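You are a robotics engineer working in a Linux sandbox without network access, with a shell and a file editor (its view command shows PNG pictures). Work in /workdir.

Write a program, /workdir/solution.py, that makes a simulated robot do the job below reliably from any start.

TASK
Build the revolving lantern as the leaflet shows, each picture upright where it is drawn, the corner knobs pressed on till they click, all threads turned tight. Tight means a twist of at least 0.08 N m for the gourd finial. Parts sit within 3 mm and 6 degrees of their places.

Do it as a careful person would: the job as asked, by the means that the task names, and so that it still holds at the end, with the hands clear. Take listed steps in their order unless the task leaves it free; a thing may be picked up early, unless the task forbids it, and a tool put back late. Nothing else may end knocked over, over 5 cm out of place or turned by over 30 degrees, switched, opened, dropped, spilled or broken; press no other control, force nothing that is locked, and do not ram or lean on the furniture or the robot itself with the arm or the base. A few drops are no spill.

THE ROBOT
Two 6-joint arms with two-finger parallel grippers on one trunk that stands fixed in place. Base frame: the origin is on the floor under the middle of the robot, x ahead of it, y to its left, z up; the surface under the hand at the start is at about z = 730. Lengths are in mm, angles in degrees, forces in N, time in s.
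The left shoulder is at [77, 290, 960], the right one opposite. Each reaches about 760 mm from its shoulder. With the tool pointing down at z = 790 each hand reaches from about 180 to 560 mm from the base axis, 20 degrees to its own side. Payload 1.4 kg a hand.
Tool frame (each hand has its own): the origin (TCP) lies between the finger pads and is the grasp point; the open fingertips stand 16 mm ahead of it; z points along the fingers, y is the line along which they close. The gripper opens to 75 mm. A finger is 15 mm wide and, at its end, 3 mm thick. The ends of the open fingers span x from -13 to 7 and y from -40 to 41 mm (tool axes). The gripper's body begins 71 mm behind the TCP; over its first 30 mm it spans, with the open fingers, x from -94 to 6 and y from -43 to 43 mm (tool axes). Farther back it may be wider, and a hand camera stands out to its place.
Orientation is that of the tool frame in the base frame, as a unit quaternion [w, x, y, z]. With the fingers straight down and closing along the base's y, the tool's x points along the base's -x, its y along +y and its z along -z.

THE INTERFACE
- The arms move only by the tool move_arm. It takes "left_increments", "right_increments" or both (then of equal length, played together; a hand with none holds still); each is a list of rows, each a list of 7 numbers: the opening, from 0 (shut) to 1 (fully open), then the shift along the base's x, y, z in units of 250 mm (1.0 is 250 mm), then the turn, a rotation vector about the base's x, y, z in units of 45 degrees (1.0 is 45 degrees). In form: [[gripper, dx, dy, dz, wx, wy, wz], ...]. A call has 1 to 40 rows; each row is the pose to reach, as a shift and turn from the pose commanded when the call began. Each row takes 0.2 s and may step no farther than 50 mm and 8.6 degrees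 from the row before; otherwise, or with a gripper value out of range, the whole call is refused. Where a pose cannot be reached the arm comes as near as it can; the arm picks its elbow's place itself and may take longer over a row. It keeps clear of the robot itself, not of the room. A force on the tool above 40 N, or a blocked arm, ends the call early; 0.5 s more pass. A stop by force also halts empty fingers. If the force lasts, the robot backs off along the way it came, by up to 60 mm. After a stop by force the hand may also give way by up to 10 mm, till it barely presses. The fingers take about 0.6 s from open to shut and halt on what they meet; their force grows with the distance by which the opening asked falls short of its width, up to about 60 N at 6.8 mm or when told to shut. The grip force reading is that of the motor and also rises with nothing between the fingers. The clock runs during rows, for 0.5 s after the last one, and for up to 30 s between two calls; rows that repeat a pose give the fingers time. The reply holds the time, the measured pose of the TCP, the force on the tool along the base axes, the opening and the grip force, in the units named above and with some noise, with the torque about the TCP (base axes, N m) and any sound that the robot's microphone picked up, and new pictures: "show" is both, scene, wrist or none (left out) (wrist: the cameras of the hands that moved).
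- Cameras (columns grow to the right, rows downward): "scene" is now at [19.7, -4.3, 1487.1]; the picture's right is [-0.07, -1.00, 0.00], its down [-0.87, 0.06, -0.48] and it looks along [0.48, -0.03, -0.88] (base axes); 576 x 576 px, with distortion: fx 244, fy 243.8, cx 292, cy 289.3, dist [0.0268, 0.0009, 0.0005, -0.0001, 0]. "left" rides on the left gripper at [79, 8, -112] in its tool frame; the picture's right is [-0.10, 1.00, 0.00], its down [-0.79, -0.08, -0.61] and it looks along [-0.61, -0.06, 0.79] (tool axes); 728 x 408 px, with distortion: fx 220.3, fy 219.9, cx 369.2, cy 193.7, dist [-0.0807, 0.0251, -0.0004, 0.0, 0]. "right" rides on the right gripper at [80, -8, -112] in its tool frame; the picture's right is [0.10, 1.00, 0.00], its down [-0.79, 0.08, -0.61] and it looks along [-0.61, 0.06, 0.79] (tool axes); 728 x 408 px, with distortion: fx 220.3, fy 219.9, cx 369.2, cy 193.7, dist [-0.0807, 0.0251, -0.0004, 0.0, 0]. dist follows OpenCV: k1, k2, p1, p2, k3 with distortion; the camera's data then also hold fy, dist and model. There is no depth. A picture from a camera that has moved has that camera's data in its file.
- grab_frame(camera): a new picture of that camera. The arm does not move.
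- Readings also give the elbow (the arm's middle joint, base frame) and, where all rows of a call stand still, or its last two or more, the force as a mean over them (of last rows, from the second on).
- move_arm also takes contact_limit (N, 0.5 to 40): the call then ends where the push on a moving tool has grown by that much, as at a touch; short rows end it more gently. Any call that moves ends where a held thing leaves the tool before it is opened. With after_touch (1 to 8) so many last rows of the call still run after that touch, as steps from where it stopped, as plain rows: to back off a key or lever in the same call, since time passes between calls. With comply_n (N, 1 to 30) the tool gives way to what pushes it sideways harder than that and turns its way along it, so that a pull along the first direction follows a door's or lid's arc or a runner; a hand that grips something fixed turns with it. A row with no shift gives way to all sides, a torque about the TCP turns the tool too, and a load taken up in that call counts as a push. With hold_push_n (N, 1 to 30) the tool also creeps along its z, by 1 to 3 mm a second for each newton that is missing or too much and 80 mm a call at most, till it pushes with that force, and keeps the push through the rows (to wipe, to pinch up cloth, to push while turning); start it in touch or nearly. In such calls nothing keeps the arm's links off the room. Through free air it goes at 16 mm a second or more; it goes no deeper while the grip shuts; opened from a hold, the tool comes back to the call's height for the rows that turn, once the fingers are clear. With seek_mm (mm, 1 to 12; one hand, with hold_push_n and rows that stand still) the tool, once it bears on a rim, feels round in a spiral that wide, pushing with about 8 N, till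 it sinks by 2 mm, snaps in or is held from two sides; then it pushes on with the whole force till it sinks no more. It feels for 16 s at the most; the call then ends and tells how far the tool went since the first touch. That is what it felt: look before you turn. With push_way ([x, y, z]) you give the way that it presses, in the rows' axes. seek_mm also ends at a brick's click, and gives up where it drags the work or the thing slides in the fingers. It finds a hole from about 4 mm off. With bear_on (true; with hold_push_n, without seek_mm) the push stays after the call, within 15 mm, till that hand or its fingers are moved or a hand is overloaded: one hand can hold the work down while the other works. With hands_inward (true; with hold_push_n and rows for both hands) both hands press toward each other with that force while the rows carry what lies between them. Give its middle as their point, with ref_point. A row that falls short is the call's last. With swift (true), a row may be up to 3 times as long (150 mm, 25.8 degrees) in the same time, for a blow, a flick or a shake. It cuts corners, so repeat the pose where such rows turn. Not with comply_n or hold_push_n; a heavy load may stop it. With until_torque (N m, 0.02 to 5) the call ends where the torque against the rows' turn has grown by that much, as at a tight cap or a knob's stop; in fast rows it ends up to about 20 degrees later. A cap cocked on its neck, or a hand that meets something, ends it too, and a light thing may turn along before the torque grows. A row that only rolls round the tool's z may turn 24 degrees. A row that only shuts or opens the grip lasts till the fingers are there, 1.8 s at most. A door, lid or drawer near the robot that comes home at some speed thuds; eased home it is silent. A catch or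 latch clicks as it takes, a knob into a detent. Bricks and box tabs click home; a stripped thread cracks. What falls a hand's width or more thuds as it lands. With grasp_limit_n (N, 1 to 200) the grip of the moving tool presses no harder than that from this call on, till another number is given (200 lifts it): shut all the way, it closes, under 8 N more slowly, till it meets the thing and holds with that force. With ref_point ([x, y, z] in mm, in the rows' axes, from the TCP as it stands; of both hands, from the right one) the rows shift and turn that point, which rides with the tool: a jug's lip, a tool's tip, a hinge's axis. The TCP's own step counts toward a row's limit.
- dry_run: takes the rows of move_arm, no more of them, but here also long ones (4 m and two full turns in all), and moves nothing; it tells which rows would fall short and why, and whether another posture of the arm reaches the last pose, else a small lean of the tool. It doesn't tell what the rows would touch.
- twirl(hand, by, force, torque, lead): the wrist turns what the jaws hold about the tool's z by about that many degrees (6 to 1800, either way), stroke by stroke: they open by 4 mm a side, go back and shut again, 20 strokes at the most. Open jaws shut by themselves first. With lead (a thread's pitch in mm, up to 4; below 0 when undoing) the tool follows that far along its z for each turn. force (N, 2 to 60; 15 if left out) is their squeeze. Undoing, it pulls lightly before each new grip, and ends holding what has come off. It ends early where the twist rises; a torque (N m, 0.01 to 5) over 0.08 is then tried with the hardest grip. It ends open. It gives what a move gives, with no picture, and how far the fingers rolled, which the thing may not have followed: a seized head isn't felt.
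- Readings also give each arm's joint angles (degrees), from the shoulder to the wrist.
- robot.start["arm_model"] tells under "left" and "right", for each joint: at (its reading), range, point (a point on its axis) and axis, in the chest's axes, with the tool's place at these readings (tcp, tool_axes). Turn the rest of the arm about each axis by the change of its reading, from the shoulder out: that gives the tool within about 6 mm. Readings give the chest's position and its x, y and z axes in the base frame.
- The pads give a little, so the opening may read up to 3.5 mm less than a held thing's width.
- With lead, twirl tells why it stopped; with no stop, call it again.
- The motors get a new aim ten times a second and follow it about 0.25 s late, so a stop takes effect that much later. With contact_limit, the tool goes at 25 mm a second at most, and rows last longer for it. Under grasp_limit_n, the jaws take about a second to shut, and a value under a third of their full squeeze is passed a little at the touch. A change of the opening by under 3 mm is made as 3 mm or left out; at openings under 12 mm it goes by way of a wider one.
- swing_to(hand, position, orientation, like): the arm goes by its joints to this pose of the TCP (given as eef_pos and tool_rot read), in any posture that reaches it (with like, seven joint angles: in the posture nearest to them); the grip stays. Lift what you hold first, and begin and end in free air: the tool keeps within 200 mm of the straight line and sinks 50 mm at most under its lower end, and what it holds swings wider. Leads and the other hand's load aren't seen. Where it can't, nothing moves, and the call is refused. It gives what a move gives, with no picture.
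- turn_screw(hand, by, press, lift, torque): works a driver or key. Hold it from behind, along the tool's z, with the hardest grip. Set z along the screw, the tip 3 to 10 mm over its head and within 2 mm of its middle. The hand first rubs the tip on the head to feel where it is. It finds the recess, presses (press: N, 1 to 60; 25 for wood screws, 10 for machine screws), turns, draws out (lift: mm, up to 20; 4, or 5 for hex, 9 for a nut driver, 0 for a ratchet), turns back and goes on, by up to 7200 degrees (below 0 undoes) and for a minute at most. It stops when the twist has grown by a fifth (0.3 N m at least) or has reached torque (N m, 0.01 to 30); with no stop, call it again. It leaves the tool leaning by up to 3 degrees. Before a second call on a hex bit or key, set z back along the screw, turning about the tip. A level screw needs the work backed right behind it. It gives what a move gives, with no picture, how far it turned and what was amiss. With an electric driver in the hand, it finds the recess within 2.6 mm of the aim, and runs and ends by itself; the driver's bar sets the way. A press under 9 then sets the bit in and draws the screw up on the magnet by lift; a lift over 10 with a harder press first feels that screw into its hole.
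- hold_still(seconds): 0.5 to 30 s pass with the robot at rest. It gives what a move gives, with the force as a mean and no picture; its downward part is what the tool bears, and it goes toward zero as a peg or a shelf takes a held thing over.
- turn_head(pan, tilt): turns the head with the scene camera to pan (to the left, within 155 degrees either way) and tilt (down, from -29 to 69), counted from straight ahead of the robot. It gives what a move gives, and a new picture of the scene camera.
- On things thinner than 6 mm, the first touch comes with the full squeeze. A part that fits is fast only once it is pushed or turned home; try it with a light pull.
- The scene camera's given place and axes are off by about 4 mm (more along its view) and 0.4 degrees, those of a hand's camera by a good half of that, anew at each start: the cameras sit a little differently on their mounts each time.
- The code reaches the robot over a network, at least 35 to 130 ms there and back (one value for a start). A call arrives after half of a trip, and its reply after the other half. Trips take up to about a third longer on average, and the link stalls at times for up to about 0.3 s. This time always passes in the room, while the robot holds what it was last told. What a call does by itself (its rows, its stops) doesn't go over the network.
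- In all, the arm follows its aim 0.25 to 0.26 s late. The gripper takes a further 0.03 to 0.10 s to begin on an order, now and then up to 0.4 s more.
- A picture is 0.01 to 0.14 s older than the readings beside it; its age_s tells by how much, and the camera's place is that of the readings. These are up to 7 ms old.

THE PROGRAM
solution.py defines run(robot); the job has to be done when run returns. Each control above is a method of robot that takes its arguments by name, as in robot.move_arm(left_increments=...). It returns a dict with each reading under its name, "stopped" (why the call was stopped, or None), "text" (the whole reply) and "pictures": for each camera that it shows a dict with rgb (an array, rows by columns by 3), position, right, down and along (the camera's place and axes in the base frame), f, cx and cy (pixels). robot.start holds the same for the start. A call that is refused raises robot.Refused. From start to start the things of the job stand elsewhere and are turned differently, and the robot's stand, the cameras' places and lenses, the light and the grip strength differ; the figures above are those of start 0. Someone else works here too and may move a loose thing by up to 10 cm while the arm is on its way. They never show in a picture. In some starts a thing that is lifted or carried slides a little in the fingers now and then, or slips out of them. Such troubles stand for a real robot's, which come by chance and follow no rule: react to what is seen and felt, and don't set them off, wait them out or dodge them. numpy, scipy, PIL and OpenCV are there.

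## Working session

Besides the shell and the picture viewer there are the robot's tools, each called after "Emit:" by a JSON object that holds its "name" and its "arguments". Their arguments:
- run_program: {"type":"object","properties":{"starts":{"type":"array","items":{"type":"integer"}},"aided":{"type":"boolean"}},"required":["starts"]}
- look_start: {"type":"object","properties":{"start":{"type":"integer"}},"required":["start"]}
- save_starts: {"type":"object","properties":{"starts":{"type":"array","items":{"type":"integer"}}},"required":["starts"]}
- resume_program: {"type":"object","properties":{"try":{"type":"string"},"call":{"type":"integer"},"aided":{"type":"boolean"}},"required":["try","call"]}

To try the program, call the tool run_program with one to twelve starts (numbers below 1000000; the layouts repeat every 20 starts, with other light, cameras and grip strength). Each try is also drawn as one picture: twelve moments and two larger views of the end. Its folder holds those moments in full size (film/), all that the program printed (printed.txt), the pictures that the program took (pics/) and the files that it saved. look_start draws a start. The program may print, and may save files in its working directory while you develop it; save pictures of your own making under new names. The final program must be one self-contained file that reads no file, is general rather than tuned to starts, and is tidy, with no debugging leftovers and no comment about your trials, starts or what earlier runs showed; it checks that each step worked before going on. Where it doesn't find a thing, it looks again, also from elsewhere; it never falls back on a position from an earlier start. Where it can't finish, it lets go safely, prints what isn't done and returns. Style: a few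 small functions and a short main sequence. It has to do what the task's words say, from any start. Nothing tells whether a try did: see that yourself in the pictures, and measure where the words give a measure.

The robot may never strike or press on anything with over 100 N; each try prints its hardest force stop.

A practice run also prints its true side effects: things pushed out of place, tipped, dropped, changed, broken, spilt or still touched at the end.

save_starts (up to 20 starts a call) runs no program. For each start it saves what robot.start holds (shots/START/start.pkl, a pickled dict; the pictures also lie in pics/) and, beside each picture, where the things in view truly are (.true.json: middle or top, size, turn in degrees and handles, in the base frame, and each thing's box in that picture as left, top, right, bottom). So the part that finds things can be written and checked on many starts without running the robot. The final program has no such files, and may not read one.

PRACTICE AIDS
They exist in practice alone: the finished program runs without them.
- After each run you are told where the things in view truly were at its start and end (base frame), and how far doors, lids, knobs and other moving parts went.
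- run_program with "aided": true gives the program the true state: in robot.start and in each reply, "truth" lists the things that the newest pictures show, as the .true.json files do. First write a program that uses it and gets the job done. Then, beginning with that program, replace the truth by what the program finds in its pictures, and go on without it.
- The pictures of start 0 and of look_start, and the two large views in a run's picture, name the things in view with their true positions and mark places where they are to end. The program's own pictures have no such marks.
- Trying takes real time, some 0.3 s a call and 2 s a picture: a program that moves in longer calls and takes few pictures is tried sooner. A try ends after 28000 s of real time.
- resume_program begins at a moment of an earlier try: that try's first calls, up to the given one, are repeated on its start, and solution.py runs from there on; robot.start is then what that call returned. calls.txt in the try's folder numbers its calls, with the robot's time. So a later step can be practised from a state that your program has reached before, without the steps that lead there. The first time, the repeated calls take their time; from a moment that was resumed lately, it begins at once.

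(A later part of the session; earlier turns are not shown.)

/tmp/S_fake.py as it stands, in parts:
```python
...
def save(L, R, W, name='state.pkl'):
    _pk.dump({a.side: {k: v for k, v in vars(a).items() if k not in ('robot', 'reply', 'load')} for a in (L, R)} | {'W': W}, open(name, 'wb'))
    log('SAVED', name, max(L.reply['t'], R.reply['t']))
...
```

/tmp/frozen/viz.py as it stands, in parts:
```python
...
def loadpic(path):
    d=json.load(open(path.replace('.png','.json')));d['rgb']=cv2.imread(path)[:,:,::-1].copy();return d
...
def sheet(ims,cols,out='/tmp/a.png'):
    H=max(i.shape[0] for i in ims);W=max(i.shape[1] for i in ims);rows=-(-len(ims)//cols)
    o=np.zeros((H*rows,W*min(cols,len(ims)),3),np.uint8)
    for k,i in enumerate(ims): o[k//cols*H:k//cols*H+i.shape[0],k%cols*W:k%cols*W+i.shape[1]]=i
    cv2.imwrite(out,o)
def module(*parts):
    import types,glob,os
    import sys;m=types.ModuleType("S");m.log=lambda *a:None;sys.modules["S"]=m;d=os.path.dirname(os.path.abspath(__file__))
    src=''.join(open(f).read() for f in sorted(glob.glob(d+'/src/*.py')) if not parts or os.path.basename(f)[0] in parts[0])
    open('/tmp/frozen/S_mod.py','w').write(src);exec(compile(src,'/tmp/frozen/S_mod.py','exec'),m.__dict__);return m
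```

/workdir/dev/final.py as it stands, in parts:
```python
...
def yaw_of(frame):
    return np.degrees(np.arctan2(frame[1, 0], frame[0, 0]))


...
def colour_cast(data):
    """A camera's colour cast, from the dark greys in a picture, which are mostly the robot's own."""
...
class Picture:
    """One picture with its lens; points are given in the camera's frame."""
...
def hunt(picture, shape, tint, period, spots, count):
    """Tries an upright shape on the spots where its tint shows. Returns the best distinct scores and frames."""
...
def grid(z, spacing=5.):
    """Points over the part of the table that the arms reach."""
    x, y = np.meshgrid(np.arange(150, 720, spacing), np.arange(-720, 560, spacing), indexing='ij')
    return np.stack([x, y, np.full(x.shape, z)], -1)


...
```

```bash
cd /workdir/dev; ls /workdir/shots | tr '\n' ' '; python3 - <<'E'
from PIL import Image
im=Image.open('/workdir/runs/047_start119/pics/004_scene.png').crop((110,130,470,330)).resize((1440,800),Image.LANCZOS); im.save('/tmp/a.png')
E
sed -n 1,330p final.py
```

```text
0 1 10 11 12 13 14 15 16 17 18 19 2 21 24 25 26 27 29 3 30 31 33 34 36 39 4 44 45 47 49 5 50 51 53 59 6 7 8 9 """Builds the revolving lantern.

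Every part is a model of convex solids that is fitted to the edges in the pictures. The arms learn their own errors on the
lantern's base. For each part in turn one hand takes it and sets it into its seat, while the other hand's camera looks on.
"""
import contextlib
import dataclasses
import functools
import itertools

import cv2
import numpy as np
from scipy.linalg import block_diag
from scipy.spatial import ConvexHull
from scipy.spatial.transform import Rotation


# ---------------------------------------------------------------- poses (4 x 4, mm and degrees)

def pose(place=(0, 0, 0), turn=(0, 0, 0)):
    """A pose from a position and a rotation vector."""
    out = np.eye(4)
    out[:3, :3] = cv2.Rodrigues(np.radians(np.array(turn, float)))[0]
    out[:3, 3] = place
    return out


def at(x=0., y=0., z=0., yaw=0.):
    return pose((x, y, z), (0, 0, yaw))


def inv(frame):
    out = np.eye(4)
    out[:3, :3] = frame[:3, :3].T
    out[:3, 3] = -frame[:3, 3] @ frame[:3, :3]
    return out


def carry(frame, points):
    return np.asarray(points, float) @ frame[:3, :3].T + frame[:3, 3]


def turn_of(frame):
    return Rotation.from_matrix(frame[:3, :3]).as_rotvec(degrees=True)


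def yaw_of(frame):
    return np.degrees(np.arctan2(frame[1, 0], frame[0, 0]))


def wrap(angle, period=360):
    return (angle + period / 2) % period - period / 2


def norm(vectors):
    return np.linalg.norm(vectors, axis=-1)


def unit(vectors):
    return vectors / (norm(vectors)[..., None] + 1e-12)


# ---------------------------------------------------------------- solids

class Piece:
    """A convex solid."""

    def __init__(self, corners):
        self.corners = np.array(corners, float)
        hull = ConvexHull(self.corners)
        self.planes, self.faces = np.unique(hull.equations.round(6), axis=0), self.corners[hull.simplices]

    def outline(self, eye):
        """The closed chain of corners that bounds the solid as seen from eye."""
        rays = self.corners - eye
        ahead = unit(unit(rays).mean(0))
        across = unit(np.cross(ahead, (.36, .48, .8)))
        flat = rays @ np.c_[across, np.cross(ahead, across)] / np.maximum(rays @ ahead, 1e-3)[:, None]
        return self.corners[cv2.convexHull(flat.astype('f4'), returnPoints=False, clockwise=True)[:, 0]]

    def blocks(self, eye, points, reach):
        """Whether the sight lines to the points, taken reach times as long, pass through it."""
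        start = self.planes[:, :3] @ eye + self.planes[:, 3]
        slope = (points - eye) @ self.planes[:, :3].T
        slope[np.abs(slope) < 1e-9] = 1e-9
        cross = -start / slope
        enter = np.where(slope < 0, cross, 0).max(1)
        return enter < np.where(slope > 0, cross, reach).min(1).clip(max=reach)

    def cloud(self):
        """Points spread over its surface, about 6 mm apart."""
        count = int(np.ptp(self.corners, axis=0).max() / 6) + 1
        shares = np.array([(a, b, count - a - b) for a in range(count + 1) for b in range(count + 1 - a)]) / count
        points = (shares @ self.faces).reshape(-1, 3)
        return points[np.unique((points / 6).round(), axis=0, return_index=True)[1]]

    def gap(self, points):
        return (points @ self.planes[:, :3].T + self.planes[:, 3]).max(-1)


def ring(radius, z, x=0., y=0., count=32):
    angle = np.arange(count) * 2 * np.pi / count
    return np.c_[x + radius * np.cos(angle), y + radius * np.sin(angle), np.full(count, z)]


def oblong(half_x, half_y, z, x=0., y=0.):
    return np.array([(x + a * half_x, y + b * half_y, z) for a, b in ((1, 1), (-1, 1), (-1, -1), (1, -1))], float)


def turned(*profile, count=32):
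    """A solid of revolution from (radius, z) pairs."""
    return Piece(np.vstack([ring(radius, z, count=count) for radius, z in profile]))


def block(half_x, half_y, low, high, x=0., y=0.):
    return Piece(np.vstack([oblong(half_x, half_y, z, x, y) for z in (low, high)]))


# ---------------------------------------------------------------- pictures

def soft(value, low, high):
    return np.clip((value - low) / (high - low), 0, 1)


def red(rgb):
    r, g, b = np.moveaxis(rgb, -1, 0)
    return soft((r + b - 2 * g) / (r + g + b + 60), .01, .14) * soft((r - g) / (r + g + 40), .02, .12)


def lacquer(rgb):
    """Red paint in the light, against other colours and against the dark of a hole or a side."""
    return red(rgb) * soft(rgb[..., 0], 25, 130)


def yellow(rgb):
    r, g, b = np.moveaxis(rgb, -1, 0)
    return soft((np.minimum(r, g) - b) / (g + b + 30), .02, .18)


def gold(rgb):
    r, g, b = np.moveaxis(rgb, -1, 0)
    return soft((np.minimum(r, g) - b) / (g + b + 30), .1, .5)


def wood(rgb):
    r, g, b = np.moveaxis(rgb, -1, 0)
    return yellow(rgb) * (1 - soft((np.minimum(r, g) - b) / (g + b + 30), .36, .52))


def green(rgb):
    r, g, b = np.moveaxis(rgb, -1, 0)
    return soft((g - np.maximum(r, b)) / (g + r + 30), -.02, .16)


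def blue(rgb):
    r, _, b = np.moveaxis(rgb, -1, 0)
    return soft((b - r) / (b + r + 30), .05, .3)


def pale(rgb):
    return 1 - soft(np.ptp(rgb, axis=-1) / (rgb.max(-1) + 30), .2, .35)


def dark(rgb):
    return -bright(rgb)


def bright(rgb):
    return np.log(rgb.sum(-1) + 30)


def look_up(image, pixels):
    grid = np.clip(pixels, -9, 2000).astype('f4').reshape(len(pixels), -1, 2)
    found = cv2.remap(image, grid, None, cv2.INTER_LINEAR, borderMode=cv2.BORDER_REPLICATE)
    return found.reshape(pixels.shape[:-1] + image.shape[2:])


def colour_cast(data):
    """A camera's colour cast, from the dark greys in a picture, which are mostly the robot's own."""
    pixels = np.asarray(data['rgb'], 'f4')[::2, ::2].reshape(-1, 3) + .5
    pixels = pixels[(pixels[:, 1] > 20) & (pixels[:, 1] < 80)]
    hues, middle = np.log(pixels / pixels[:, 1:2]), np.zeros(3, 'f4')
    for width in (.25, .15, .1, .08, .06):
        middle = np.median(hues[np.abs(hues - middle).max(1) < width], 0)
    return np.exp(middle) / np.float32((1, 1, .98))


class Picture:
    """One picture with its lens; points are given in the camera's frame."""

    def __init__(self, data, cast=1):
        self.rgb, self.levels = np.asarray(data['rgb'], 'f4') / cast, {}
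        self.focal = np.array([data['f'], data.get('fy', data['f'])])
        self.middle = np.array([data['cx'], data['cy']])
        self.dist = np.array(data.get('dist', np.zeros(5)), float)
        self.size = np.array(self.rgb.shape[1::-1])
        self.free = np.ones(self.rgb.shape[:2], 'f4')
        self.eye = pose(data['position'])
        self.eye[:3, :3] = Rotation.from_matrix(np.c_[data['right'], data['down'], data['along']]).as_matrix()

    def pixels(self, points):
        flat = points[..., :2] / np.maximum(points[..., 2:], 1.)
        x, y = np.moveaxis(flat, -1, 0)
        r2 = x * x + y * y
        k1, k2, p1, p2, _ = self.dist
        skew = np.stack([2 * p1 * x * y + p2 * (r2 + 2 * x * x), p1 * (r2 + 2 * y * y) + 2 * p2 * x * y], -1)
        return (flat * (1 + k1 * r2 + k2 * r2 * r2)[..., None] + skew) * self.focal + self.middle

    def rays(self, pixels):
        lens = np.array([[self.focal[0], 0, self.middle[0]], [0, self.focal[1], self.middle[1]], [0, 0, 1]])
        flat = cv2.undistortPointsIter(np.array(pixels, float).reshape(-1, 1, 2), lens, self.dist, None, None,
                                       (cv2.TERM_CRITERIA_COUNT, 30, 0))[:, 0]
        return np.c_[flat, np.ones(len(flat))]

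    def shows(self, pixels, margin=3):
        return ((pixels > margin) & (pixels < self.size - 1 - margin)).all(-1)

    def overlooks(self, points):
        """Whether it looks down steeply enough on points in the base frame to tell where they are."""
        return unit(self.eye[:3, 3] - points)[..., 2] > .6

    def colours(self, pixels):
        return look_up(self.rgb, pixels)

    def level(self, pixels, tint, blur):
        if (tint, blur) not in self.levels:
            self.levels[tint, blur] = cv2.GaussianBlur(tint(self.rgb).astype('f4'), (0, 0), blur)
        return look_up(self.levels[tint, blur], pixels)

    def claim(self, shape, frame):
        """Marks the pixels of a thing that has been found, so that they count for no other."""
        for piece in shape.pieces:
            points = carry(inv(self.eye) @ frame, np.vstack([piece.corners, piece.cloud]))
            points = points[unit(points)[:, 2] > .35]
            if len(points):
                cv2.fillConvexPoly(self.free, cv2.convexHull(self.pixels(points).round().astype('i4')), 0.)

    def edges(self, pixels, outward, tint, width):
        """How far outward each pixel's edge lies, where the tint falls off, and how clear it is."""
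        steps = np.arange(-width - 1.5, width + 1.6, .5)
        level = tint(self.colours(pixels[:, None] + outward[:, None] * steps[:, None]))
        fall = level[:, :-6] + level[:, 1:-5] + level[:, 2:-4] - level[:, 4:-2] - level[:, 5:-1] - level[:, 6:]
        best = (fall * (1 - .3 * (steps[3:-3] / width) ** 2)).argmax(1)
        shift, clear = steps[3:-3][best], fall[np.arange(len(best)), best] / 3
        near = np.arange(-2, 2.1, .5)
        for _ in range(2):
            rgb = self.colours(pixels[:, None] + outward[:, None] * (shift[:, None] + near)[..., None])
            contrast = rgb[:, 0] - rgb[:, -1]
            share = ((rgb - rgb[:, -1:]) * contrast[:, None]).sum(-1) / (contrast ** 2).sum(-1).clip(1)[:, None]
            shift = shift + np.clip(share.clip(0, 1).sum(1) * .5 - 2.25, -.75, .75)
        return shift, soft(clear, .1, .4) * soft(norm(contrast), 8, 30)


class Shape:
    """A body of convex pieces, and flat marks on it: loops with the tint inside if counterclockwise from above.

    Both are given with the tint that sets them off, or pieces with None if their outline is not to be looked for.
    """

    def __init__(self, solids, marks=()):
        self.solids, self.marks = list(solids), list(marks)
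        self.pieces = [piece for piece, _ in solids]

    def __add__(self, other):
        return Shape(self.solids + other.solids, self.marks + other.marks)

    def moved(self, frame, traced=True):
        return Shape([(Piece(carry(frame, piece.corners)), tint if traced else None) for piece, tint in self.solids],
                     [(carry(frame, loop), tint) for loop, tint in self.marks if traced])

    def cloud(self):
        return np.vstack([piece.cloud for piece in self.pieces])

    def samples(self, picture, frame, covers=(), spacing=3.):
        """Visible points on its edges, their directions and tints; frame and covers are in the camera's frame."""
        eye = inv(frame)[:3, 3]
        loops = [(piece.outline(eye), tint, piece) for piece, tint in self.solids if tint]
        loops += [(loop, tint, None) for loop, tint in self.marks
                  if abs(unit(np.cross(loop[1] - loop[0], loop[2] - loop[1])) @ unit(loop.mean(0) - eye)) > .2]
        points, ways, tints = [np.zeros((0, 3))], [np.zeros((0, 3))], []
        for loop, tint, own in loops:
            sides = np.roll(loop, -1, 0) - loop
            sight = loop + sides / 2 - eye
            length = norm(np.cross(sides, unit(sight))) / norm(sight) * picture.focal[0]
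            ends = np.r_[0, np.cumsum(length)]
            count = int(np.clip(ends[-1] / spacing, 10, 240))
            along = (np.arange(count) + .5) * ends[-1] / count
            side = np.searchsorted(ends, along) - 1
            point = loop[side] + sides[side] * ((along - ends[side]) / length[side])[:, None]
            way = unit(sides[side])
            outside = point + unit(np.cross(point - eye, way)) * .004 * norm(point - eye)[:, None]
            seen = np.ones(count, bool)
            for piece in self.pieces:
                if piece is not own:
                    seen &= ~(piece.blocks(eye, outside, 9.) if own else piece.blocks(eye, point, .995))
            points.append(point[seen])
            ways.append(way[seen])
            tints += [tint] * seen.sum()
        points, ways, tints = np.vstack(points), np.vstack(ways), np.array(tints, object)
        ahead = carry(frame, points)
        seen = picture.shows(picture.pixels(ahead)) & (ahead[:, 2] > 10)
        seen &= ~hidden(ahead, covers)
        return points[seen], ways[seen], tints[seen]


def seen_from(frame, bodies):
    """Shapes with their frames, given in another frame."""
    return [(shape, frame @ place) for shape, place in bodies]


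def hidden(points, covers, margin=.008):
    """Which points (camera frame) lie behind, or within an angle of, the covers: (shape, frame) pairs."""
    out = np.zeros(len(points), bool)
    nudges = margin * np.array([(1, 0, 0), (-1, 0, 0), (0, 1, 0), (0, -1, 0)])
    spread = (points + nudges[:, None] * points[:, 2:]).reshape(-1, 3)
    for shape, frame in covers:
        back = inv(frame)
        local = carry(back, spread)
        for piece in shape.pieces:
            out |= piece.blocks(back[:3, 3], local, .995).reshape(4, -1).any(0)
    return out


def normals(picture, frame, points, ways):
    pixels = picture.pixels(carry(frame, points))
    way = unit(picture.pixels(carry(frame, points + .1 * ways)) - pixels)
    return pixels, np.c_[-way[:, 1], way[:, 0]]
```

View /tmp/a.png

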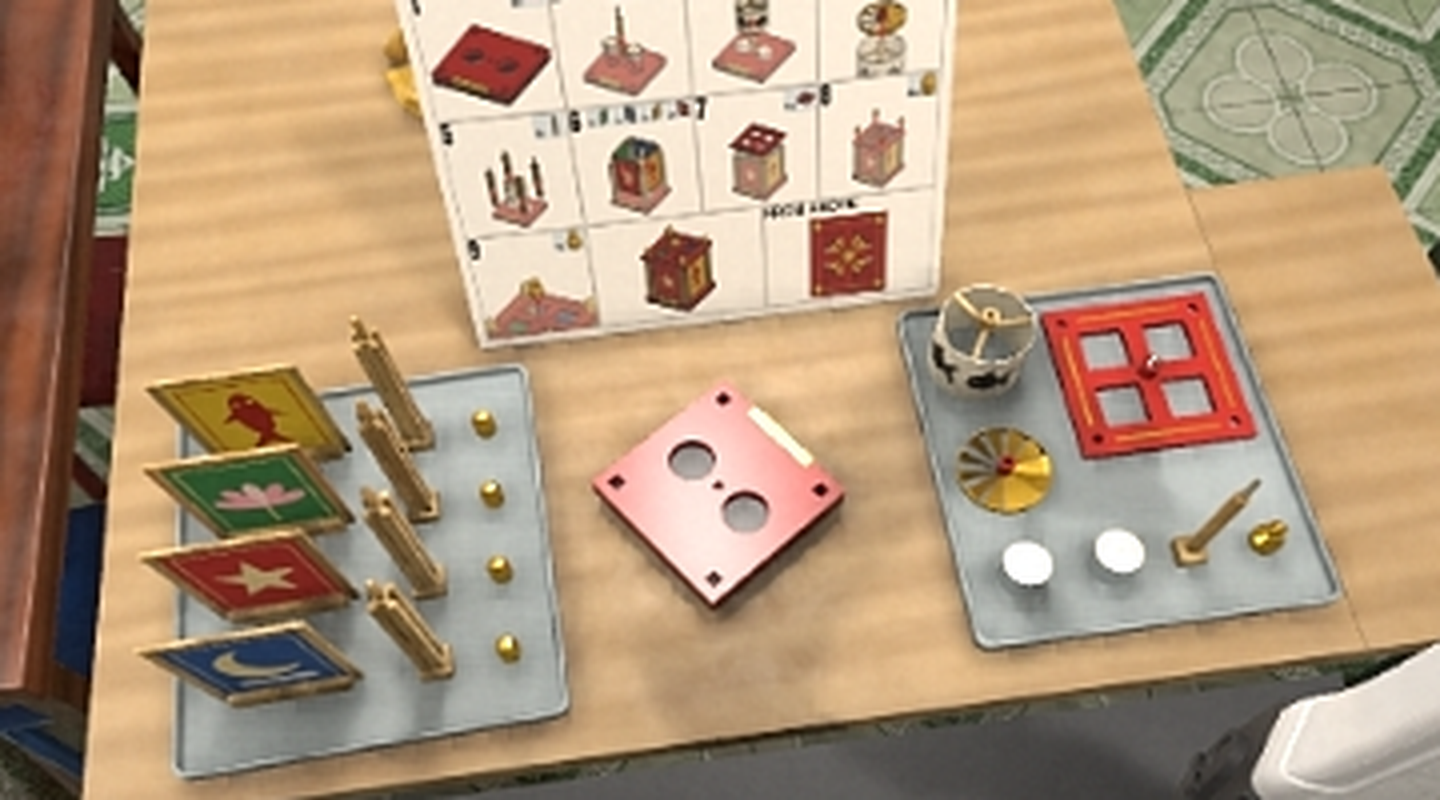

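```bash
cd /workdir/dev; cat viz.py | head -60; sed -n 330,430p final.py; ls /workdir/runs/047_start119; cat /workdir/runs/047_start119/pics/004_scene.json | head -c 600
```

```text
import cv2,numpy as np,json
def loadpic(path):
    d=json.load(open(path.replace('.png','.json')));d['rgb']=cv2.imread(path)[:,:,::-1].copy();return d
def overlay(S,pic,items,sc=3,size=None,pad=12,text='',edges=True):
    """items: (shape,frame,covers)"""
    U=[];M=[]
    for sh,fr,cov in items:
        P,W,T=sh.samples(pic,fr,cov)
        if not len(P): continue
        u,n=S.normals(pic,fr,P,W);U.append(u)
        for t in set(T):
            k=T==t;d,w=pic.edges(u[k],n[k],t,1.5);M+=[(a,b,c) for a,b,c in zip(u[k],d,w)]
    if not U: U=[np.array([[0,0],pic.size])]
    U=np.vstack(U);lo=np.maximum(U.min(0)-pad,0).astype(int);hi=np.minimum(U.max(0)+pad,pic.size).astype(int)
    if size: sc=min(size[0]/(hi[0]-lo[0]),size[1]/(hi[1]-lo[1]))
    im=np.ascontiguousarray(pic.rgb[lo[1]:hi[1],lo[0]:hi[0],::-1].clip(0,255).astype('u1'))
    im=cv2.resize(im,None,fx=sc,fy=sc,interpolation=cv2.INTER_CUBIC)
    for u,d,w in M:
        c=(255,0,255) if w<.25 else (0,255,0) if abs(d)<.4 else (255,255,0) if d<0 else (0,255,255)
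        p=((u-lo+.5)*sc-.5);cv2.circle(im,(int(p[0]*16),int(p[1]*16)),16,c,-1,cv2.LINE_AA,4)
    if pic.size[0]!=pic.size[1]: im=cv2.rotate(im,cv2.ROTATE_180)
    if size:
        o=np.zeros((size[1]+1,size[0]+1,3),'u1');o[:im.shape[0],:im.shape[1]]=im;im=o
    cv2.putText(im,text,(2,12),0,.42,(0,0,0),3);cv2.putText(im,text,(2,12),0,.42,(255,255,255),1)
    return im
def sheet(ims,cols,out='/tmp/a.png'):
    H=max(i.shape[0] for i in ims);W=max(i.shape[1] for i in ims);rows=-(-len(ims)//cols)
    o=np.zeros((H*rows,W*min(cols,len(ims)),3),np.uint8)
    for k,i in enumerate(ims): o[k//cols*H:k//cols*H+i.shape[0],k%cols*W:k%cols*W+i.shape[1]]=i
    cv2.imwrite(out,o)
def module(*parts):
    import types,glob,os
    import sys;m=types.ModuleType("S");m.log=lambda *a:None;sys.modules["S"]=m;d=os.path.dirname(os.path.abspath(__file__))
    src=''.join(open(f).read() for f in sorted(glob.glob(d+'/src/*.py')) if not parts or os.path.basename(f)[0] in parts[0])
    open('/tmp/S_mod.py','w').write(src);exec(compile(src,'/tmp/S_mod.py','exec'),m.__dict__);return m


def worth(picture, shape, frame, way, covers):
    """How much a picture would tell of a shape's shift along a way; all is given in the camera's frame."""
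    points, ways, _ = shape.samples(picture, frame, covers)
    points, ways = carry(frame, points), ways @ frame[:3, :3].T
    distance = norm(points) / 170
    weights = np.minimum(distance ** 2, 1 / distance) * picture.shows(picture.pixels(points), 30)
    return (unit(np.cross(points, ways)) @ way) ** 2 @ weights


def rarity(outward):
    """Weights under which edges of a rare direction, such as a rod's ends, are not outvoted by the others."""
    weights = ((outward @ outward.T) ** 8).sum(1) ** -.6
    return weights / weights.sum()


def fit(picture, shape, place, spread, start, covers=(), widths=(4, 3, 2, 1.5)):
    """Fits unknowns of covariance spread so that the shape's edges meet those in the picture.

    place(unknowns) is the shape's frame in the camera's. Blur may shift all edges of a tint a little in or out.
    Returns the unknowns, their covariance and the share of the edges that was found.
    """
    points, ways, tints = shape.samples(picture, place(start), covers)
    if len(points) < 8:
        return start, spread, 0.
    count, kinds = len(start), list(dict.fromkeys(tints))
    swell = np.array([tints == tint for tint in kinds], float).T
    prior = block_diag(np.linalg.inv(spread), np.eye(len(kinds)) / .25 ** 2)
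    x = np.r_[start, np.zeros(len(kinds))]
    for width in widths:
        pixels, outward = normals(picture, place(x[:count]), points, ways)
        shift, weight = np.zeros(len(pixels)), np.zeros(len(pixels))
        for tint in kinds:
            these = tints == tint
            shift[these], weight[these] = picture.edges(pixels[these], outward[these], tint, width)
        shift -= swell @ x[count:]
        nudged = np.array([picture.pixels(carry(place(x[:count] + step), points)) for step in .01 * np.eye(count)])
        slopes = np.c_[((nudged - pixels) * outward).sum(-1).T / .01, swell]
        step = np.zeros(len(x))
        for scale in np.geomspace(width / 2, width / 5, 4):
            trust = weight / (1 + ((shift - slopes @ step) / scale) ** 2) / max(scale, .6) ** 2
            information = prior + slopes.T @ (slopes * trust[:, None])
            step = np.linalg.solve(information, slopes.T @ (trust * shift) - prior @ x)
        x = x + step
    share = rarity(outward) @ ((np.abs(shift - slopes @ step) < .8) & (weight > .25))
    return x[:count], np.linalg.inv(information)[:count, :count], share


def search(picture, shape, frames, covers=(), reach=2.5):
    """How well the shape matches the picture in each of many frames near to the first."""
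    points, ways, tints = shape.samples(picture, frames[0], covers, spacing=6.)
    if not len(points):
        return np.zeros(len(frames))
    turns, places = frames[:, :3, :3].transpose(0, 2, 1), frames[:, None, :3, 3]
    pixels = picture.pixels(points @ turns + places)
    way = unit(picture.pixels((points + .1 * ways) @ turns + places) - pixels)
    outward = np.stack([-way[..., 1], way[..., 0]], -1) * reach
    score, weights = np.zeros(len(frames)), rarity(outward[0] / reach)
    for tint in set(tints):
        these = tints == tint
        inner, outer = (picture.level(pixels[:, these] + side * outward[:, these], tint, reach / 2) for side in (-1, 1))
        counts = picture.shows(pixels[:, these]) * look_up(picture.free, pixels[:, these] - outward[:, these])
        score += ((inner - outer).clip(-.3, .6) * counts) @ weights[these]
    return score


def poses(twists):
    """Many poses at once, from rows of a shift and a rotation vector."""
    out = np.tile(np.eye(4), (len(twists), 1, 1))
    out[:, :3, :3], out[:, :3, 3] = Rotation.from_rotvec(twists[:, 3:], degrees=True).as_matrix(), twists[:, :3]
    return out


def find(picture, shape, place, spread, covers=()):
    """Like fit, for one shape, but first tries many values of the unknowns."""
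    frame = place(np.zeros(len(spread)))
    nudged = [inv(frame) @ place(step) for step in .1 * np.eye(len(spread))]
    slopes = np.array([np.r_[change[:3, 3], turn_of(change)] for change in nudged]) / .1
    draws = np.random.default_rng(0).normal(size=(1500, len(spread))) @ np.linalg.cholesky(spread).T
    draws[0], best = 0, np.zeros(len(spread))
    for scale, reach in ((1.2, 3.), (.3, 2.)):
        trials = best + scale * draws
        best = trials[search(picture, shape, frame @ poses(trials @ slopes), covers, reach).argmax()]
    found = fit(picture, shape, place, spread, best, covers)
    for scale in (.1, .2, .3, .45, .6):
        if found[2] < .88:
            trials = found[0] + scale * draws[1:]
            start = trials[search(picture, shape, frame @ poses(trials @ slopes), covers, 1.2).argmax()]
            again = fit(picture, shape, place, spread, start, covers, (2.5, 2, 1.5, 1.5))
            found = again if again[2] > found[2] + .04 else found
    return found


def sharpen(picture, shape, frame):
    """The best score of an upright shape near a frame, and the frame that gives it."""
    trials = frame @ poses(np.random.default_rng(0).uniform(-1, 1, (400, 6)) * (6, 6, 0, 0, 0, 7))
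    scores = search(picture, shape, inv(picture.eye) @ trials, reach=1.2)
    return scores.max(), trials[scores.argmax()]


calls.txt
film
film.png
pics
printed.txt
solution.py
{"position": [9.8, -7.7, 1479.1], "right": [-0.1374, -0.9905, 0.0], "down": [-0.9232, 0.1281, -0.3624], "along": [0.3589, -0.0498, -0.932], "f": 248.6, "cx": 292.0, "cy": 289.3, "fy": 248.4, "dist": [0.0268, 0.0009, 0.0005, -0.0001, 0], "model": "radial", "age_s": 0.023}
```

```bash
cd /workdir/dev; cat > t62.py <<'E'
import viz,glob,sys,json,numpy as np,time,os
m=viz.module('abcdef');np.set_printoptions(precision=2,suppress=True,linewidth=200)
def first(run):
    f=sorted(glob.glob(run+'/pics/*_scene.png'));return f[0],f[1:]
part=int(sys.argv[1]);runs=sorted(glob.glob('/workdir/runs/04[47]_*'))
for run in runs[part::2]:
    f0,fs=first(run);cast=m.colour_cast(viz.loadpic(f0))
    for f in fs[:1] if '119' not in run else fs:
        t=time.time();p=m.Picture(viz.loadpic(f),cast)
        found=m.hunt(p,m.BASE_AFAR,m.red,180,m.grid(m.DECK).reshape(-1,3),3)
        print(os.path.basename(run),os.path.basename(f),' | '.join(f'{s:.2f} {fr[0,3]:.0f},{fr[1,3]:.0f},{m.yaw_of(fr):.0f}' for s,fr in found),f'{time.time()-t:.1f}s',flush=True)
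E
(OMP_NUM_THREADS=1 timeout 200 python3 t62.py 0 > /tmp/o0 2>&1 & OMP_NUM_THREADS=1 timeout 200 python3 t62.py 1 > /tmp/o1 2>&1; wait); sort /tmp/o0 /tmp/o1; sed -n 479,530p final.py
```

```text
044_start100 004_scene.png 0.48 404,-86,96 | 0.27 426,-441,-0 | 0.15 425,553,71 4.3s
044_start101 004_scene.png 0.49 352,-113,84 | 0.36 426,-436,90 | 0.15 434,-399,150 4.2s
044_start102 004_scene.png 0.44 374,-129,170 | 0.24 476,-484,90 | 0.14 474,511,71 4.1s
044_start103 004_scene.png 0.47 518,-14,7 | 0.24 523,-439,-1 | 0.15 529,555,74 3.5s
044_start104 004_scene.png 0.50 374,-149,90 | 0.28 482,-534,91 | 0.14 400,512,41 4.3s
044_start105 004_scene.png 0.56 558,-78,155 | 0.31 561,-453,-1 | 0.19 527,427,148 3.3s
044_start106 004_scene.png 0.44 259,-160,116 | 0.35 379,-497,89 | 0.14 299,552,40 4.9s
044_start107 004_scene.png 0.53 506,-172,103 | 0.32 526,-529,0 | 0.14 445,514,39 4.4s
044_start108 004_scene.png 0.50 344,-144,108 | 0.34 379,-495,90 | 0.12 357,523,58 5.0s
044_start109 004_scene.png 0.51 513,-107,74 | 0.26 529,-474,2 | 0.13 542,507,69 4.2s
044_start110 004_scene.png 0.46 421,18,134 | 0.24 483,-380,2 | 0.17 549,535,113 3.6s
044_start111 004_scene.png 0.48 470,-112,153 | 0.25 480,-472,93 | 0.16 399,562,40 4.3s
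047_start112 004_scene.png 0.52 399,-159,150 | 0.30 421,-494,91 | 0.15 310,294,16 4.6s
047_start113 004_scene.png 0.52 530,18,45 | 0.33 588,-344,-1 | 0.18 509,72,174 2.7s
047_start114 004_scene.png 0.52 440,-66,162 | 0.28 429,-442,89 | 0.14 436,556,76 4.6s
047_start115 004_scene.png 0.52 461,-115,106 | 0.32 481,-534,0 | 0.18 419,-154,157 4.3s
047_start116 004_scene.png 0.49 337,-33,43 | 0.31 423,-388,1 | 0.19 352,414,162 4.1s
047_start117 004_scene.png 0.48 472,-14,140 | 0.24 488,-353,1 | 0.17 373,403,17 2.9s
047_start118 004_scene.png 0.47 495,-86,164 | 0.24 543,-443,1 | 0.16 507,553,62 4.1s
047_start119 004_scene.png 0.30 486,-439,0 | 0.13 488,558,77 | 0.13 355,-94,44 3.7s
047_start119 019_scene.png 0.34 486,-441,-0 | 0.15 485,558,73 | 0.13 521,509,2 3.6s
047_start119 021_scene.png 0.33 486,-441,-0 | 0.17 408,-293,137 | 0.15 485,558,73 4.2s
047_start119 036_scene.png 0.31 486,-439,0 | 0.16 488,558,77 | 0.15 501,466,134 3.8s
047_start119 038_scene.png 0.47 425,-56,125 | 0.31 488,-438,1 | 0.16 500,554,79 3.7s
047_start119 053_scene.png 0.31 487,-442,1 | 0.14 501,552,81 | 0.14 477,558,71 4.0s
047_start119 055_scene.png 0.30 487,-442,1 | 0.14 505,550,75 | 0.14 476,558,73 4.1s
047_start119 070_scene.png 0.33 486,-441,-0 | 0.16 409,-291,47 | 0.15 485,558,74 4.0s
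047_start123 004_scene.png 0.53 517,-13,9 | 0.29 521,-441,-0 | 0.16 480,426,151 4.1s
047_start125 004_scene.png 0.54 567,-85,154 | 0.29 576,-466,89 | 0.17 531,415,149 3.4s
047_start126 004_scene.png 0.41 261,-153,115 | 0.28 376,-494,89 | 0.15 390,513,74 4.9s
047_start128 004_scene.png 0.48 348,-152,108 | 0.33 383,-500,90 | 0.12 385,507,74 3.9s
SPINDLE = Shape([(turned((6, 12), (6, 99)), yellow), (turned((2.5, 0), (4, 3), (4, 12)), yellow),
                 (turned((2.7, 99), (2.7, 117), (1, 122)), None)])
SPINDLE_HOLDER = Shape([(turned((15, 0), (15, 10)), None)])
DRUM = Shape([(turned((7, 53), (7, 64)), yellow), (turned((40.5, 0), (40.5, 52)), None)],
             [(ring(38.8, 52)[::-1], bright), (ring(3, 64)[::-1], bright)])
DRUM_AFAR = Shape([(turned((7, 53), (7, 64)), yellow), (turned((40.5, 0), (40.5, 52)), None)], [(ring(37, 52), dark)]
                  + [(carry(at(yaw=yaw), oblong(14, 2.5, 52.5, 22)), tint) for yaw in (0, 120, 240) for tint in (yellow, bright)])
WHEEL = Shape([(turned((40, 0), (40, 7)), yellow), (turned((7, 0), (7, 17)), None)],
              [(ring(7, 17), red), (ring(3, 17)[::-1], lacquer)])
GROOVE = ((9.05, -1.8, 13), (9.05, -1.8, 131), (9.05, 1.8, 131), (9.05, 1.8, 13))
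POST = Shape([(block(9, 9, 12, 138), yellow), (Piece([*oblong(3.5, 3.5, 0), *block(5, 5, 2, 12).corners]), yellow),
              (turned((4, 138), (4, 152), (1.5, 160)), yellow)],
             [(carry(at(yaw=yaw), GROOVE), bright) for yaw in (0, 90, 180, 270)])
POST_HOLDER = Shape([(block(12, 12, 0, 10), yellow)])
FIELD = ((-46.5, -1.55, 6), (46.5, -1.55, 6), (46.5, -1.55, 118), (-46.5, -1.55, 118))
PANELS = {tint: Shape([(Piece([*oblong(52, 1.5, 0), *block(54.5, 1.5, 4, 124).corners]), yellow)],
                      [(oblong(50, 1.5, 124.1), bright)] + [(carry(at(yaw=yaw), FIELD), tint) for yaw in (0, 180)])
          for tint in (red, gold, blue, green)}
STILE = Shape([(block(4, 1.5, 4, 124, x=-50.5), wood)])
RACK = Shape([(block(43, 6, 0, 10), None)])
ROOF = Shape([(block(75, 75, 0, 8), None), (block(75, 75, 7.9, 8), lacquer), (turned((8.5, 8), (8.5, 20)), None),
              (turned((3, 20), (3, 30)), None)],
             [(loop[::-1], lacquer) for x, y in CORNERS for loop in (ring(4.6, 8, x, y), oblong(20, 20, 8, x * .483, y * .483))])
KNOB = Shape([(turned((9, 0), (9, 11), (7.6, 16), (4.3, 21.5)), gold)])
FINIAL = Shape([(turned((11.5, 0), (12.5, 12), (6.5, 19)), gold), (turned((6, 19), (8.2, 24.4), (6.5, 28), (1, 34)), gold)])

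FINGER = [(x, y, z) for z, low, high, thick in ((16, -3, 7, 3), (-14, -19, 7, 13), (-48, -45, 7, 24.5), (-71, -48, 7, 24.5))
          for x in (low, high) for y in (0, thick)]
FINGERS = [Shape([(Piece(np.array(FINGER) * (1, side, 1)), None)]) for side in (1, -1)]
PALM = Shape([(Piece([(x, y, z) for x in (-94, 7) for y in (-46, 46) for z in (-67, -240)]), None)])
HOUSING = Shape([(Piece([(x, y, z) for x, z in ((97, -96), (113, -117), (80, -150), (0, -200), (0, -110))
                         for y in (-32, 32)]), None)])
BALL = 60 * unit(np.array([way for way in itertools.product(range(-2, 3), repeat=3) if max(map(abs, way)) == 2], float))
STAND = Shape([(block(125, 440, 800, 866, x=38), None)]
              + [(Piece([*ring(58, 860, 60, y, 12), *ring(58, 1200, 60, y, 12)]), None) for y in (300, -300)])


def hand(width):
    """The gripper's shapes with their frames in the tool's frame."""
    return [(FINGERS[0], at(y=width / 2)), (FINGERS[1], at(y=-width / 2)), (PALM, at())]


# ---------------------------------------------------------------- the arms

JOINTS = [0, 1, 3, 4, 5, 6]
DOWN = pose(turn=(0, 180, 0))
OPENING = 75.
PINCH = (2, 0, 9)
BACKLASH = np.array([.18, .08, .05, .03, .1, .06])
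FRICTION = np.array([.37, 1.35, .7, .5, .72, .6])
STIFFNESS = np.array([80, 80, 80, 10, 10, 10])
HOME = np.array([0, 24.4, 81, 74.5, 89.4, 0])
```

```bash
cd /workdir/dev; cp -r src src_v2; cat ed.py; grep -n "def learn" -A22 src/d_arm.py; grep -n "def expect" -A14 src/d_arm.py;  grep -n "def learn" -A30 src/f_bench.py; grep -n "def identify" -A22 src/f_bench.py
```

```text
def rep(f, a, b, n=1):
    s = open('/workdir/dev/src/' + f.replace('.py', '') + '.py').read()
    assert s.count(a) >= 1 and (n == 0 or s.count(a) == n), (f, s.count(a), a)
    open('/workdir/dev/src/' + f.replace('.py', '') + '.py', 'w').write(s.replace(a, b))
def swap(f, start, end, new):
    s = open('/workdir/dev/src/' + f.replace('.py', '') + '.py').read()
    assert s.count(start) == 1, (f, start, s.count(start))
    i = s.index(start); j = s.index(end, i + 1) if end else len(s)
    open('/workdir/dev/src/' + f.replace('.py', '') + '.py', 'w').write(s[:i] + new + s[j:])
356:    def learn(self, picture, shape, place, covers, unknowns, *doubts):
357-        """Learns from a shape whose frame in the camera's is place(errors). Tells whether it was seen.
358-
359-        Some unknowns may have changed by the first of the doubts; a further one is taken if it fits clearly better.
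360-        The covers, which may hide it, are given in the camera's frame.
361-        """
362-        best = None, None, .32
363-        for doubt in doubts:
364-            spread = self.spread.copy()
365-            spread[unknowns, unknowns] += np.diag(np.square(doubt))
366-            found = find(picture, shape, lambda x: place(self.errors + x), spread, covers)
367-            merit = found[2] - (unknowns == SLIP) * max(found[0] @ np.linalg.solve(spread, found[0]) - 10, 0) / 25
368-            log('learn', self.side, 'slip' if unknowns == SLIP else 'site', round(found[2], 2), (self.errors + found[0])[unknowns], round(merit, 2), (self.errors + found[0])[:9])
369-            best = (*found[:2], merit) if merit > best[2] + .1 else best
370-            if best[2] > .8:
371-                break
372-        if best[0] is not None:
373-            self.errors, self.spread = self.errors + best[0], best[1]
374-        return best[0] is not None
375-
376-    def sight(self, picture, shape, covers=(), drift=0.):
377-        """Learns from a picture of the lantern, which may have drifted by some mm. Tells whether it was seen."""
378-        covers = seen_from(inv(self.lens()), [*covers, *hand(self.width)])
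336:    def expect(self, site, shift, turn):
337-        self.forget(SITE, (*site[:2, 3], yaw_of(site)), (shift, shift, turn))
338-
339-    @contextlib.contextmanager
340-    def unlearning(self):
341-        """Afterwards the arm keeps only where it saw the lantern."""
342-        errors, spread = self.errors.copy(), self.spread.copy()
343-        try:
344-            yield
345-        finally:
346-            site, self.errors, self.spread = self.site(), errors, spread
347-            self.expect(site, 4, 2)
348-
349-    def photo(self):
350-        """A new picture, in which the joints' play may have changed."""
153:    def learn(self, arm, views):
154-        """Learns the arm's errors from views of the base."""
155-        if sum(self.view(arm, *view, drift=0.) for view in views) < 2:
156-            raise Trouble(f'the {arm.side} hand does not see the base')
157-
158-    def find_base(self):
159-        """Finds the bare base in the head's picture, which it returns."""
160-        picture = self.overview()
161-        for part in self.loose or ():
162-            picture.claim(part.kind.shape, part.frame)
163-
164-        def redness(frame):
165-            colours = picture.colours(picture.pixels(carry(inv(picture.eye) @ frame, PLATE)))
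166-            return (colours @ (1, -2, 1)).sum() / colours.sum()
167-
168-        found = hunt(picture, BASE_AFAR, red, 180, grid(DECK).reshape(-1, 3), 1)
169-        if not found:
170-            raise Trouble('the base is not to be seen')
171-        frame = min((found[0][1] @ at(yaw=yaw) for yaw in (0, 180)), key=redness)
172-        log('base', round(found[0][0], 2), frame[:2, 3], yaw_of(frame), redness(frame), redness(frame @ at(yaw=180)))
173-        for arm in self.arms:
174-            arm.expect(frame, 6, 3)
175-        return picture
176-
177-    def find_lantern(self):
178-        """Finds the partly built lantern, which may have been shifted, first by the head and then by a free hand."""
179-        picture, arm = self.overview(), min(self.arms, key=lambda arm: len(arm.load))
180-        before, shifts = arm.site(), np.array(list(itertools.product(range(-120, 121, 3), repeat=2)))
181-        frames = poses(np.pad(shifts[norm(shifts).argsort()], ((0, 0), (0, 4)))) @ before
182-        scores = search(picture, self.lantern, inv(picture.eye) @ frames, reach=1.5)
183-        log('lantern', scores.max(), scores[0], frames[scores.argmax()][:2, 3])
49:def identify(pictures, spots, names, misses):
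50-    """The parts with these names, the large ones first. Places where a close look missed a part count for less."""
51-    def rank(entry):
52-        return .25 * sum(norm((entry[1] - miss)[:2, 3]) < 15 for miss in misses) - entry[0]
53-
54-    parts = []
55-    for kind in (kind for kind in KINDS.values() if kind.name in names):
56-        count, frames = names.count(kind.name), []
57-        for _, frame in sorted(candidates(pictures, spots, kind, count), key=rank):
58-            if len(frames) < count and all(norm((frame - other)[:2, 3]) > 25 for other in frames):
59-                frames.append(frame)
60-        log('   chosen', *(f[:3, 3].round() for f in frames))
61-        for picture, frame in itertools.product(pictures, frames):
62-            picture.claim(kind.afar, frame)
63-        parts += [Part(kind, frame) for frame in frames]
64-    return parts
65-
66-
67-class Bench:
68-    """The arms, the loose parts, and the lantern as far as it is built."""
69-
70-    def __init__(self, robot):
71-        self.robot, self.arms = robot, [Arm(robot, side) for side in ('left', 'right')]
```

```bash
cd /workdir/dev; python3 - <<'E'
import glob,cv2,numpy as np,viz,os
ims=[]
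for r in sorted(glob.glob('/workdir/runs/047_*')):
    if '119' in r: continue
    f=sorted(glob.glob(r+'/pics/*_right.png'),key=lambda s:int(os.path.basename(s).split('_')[0]))[-1]
    im=cv2.rotate(cv2.imread(f),cv2.ROTATE_180)[60:300,240:480]
    im=cv2.resize(im,None,fx=1.5,fy=1.5,interpolation=cv2.INTER_CUBIC);cv2.putText(im,r[-3:]+' '+os.path.basename(f),(4,16),0,.5,(255,255,255),2);ims.append(im)
viz.sheet(ims,4,'/tmp/b.png')
E
```

```text
(no output)
```

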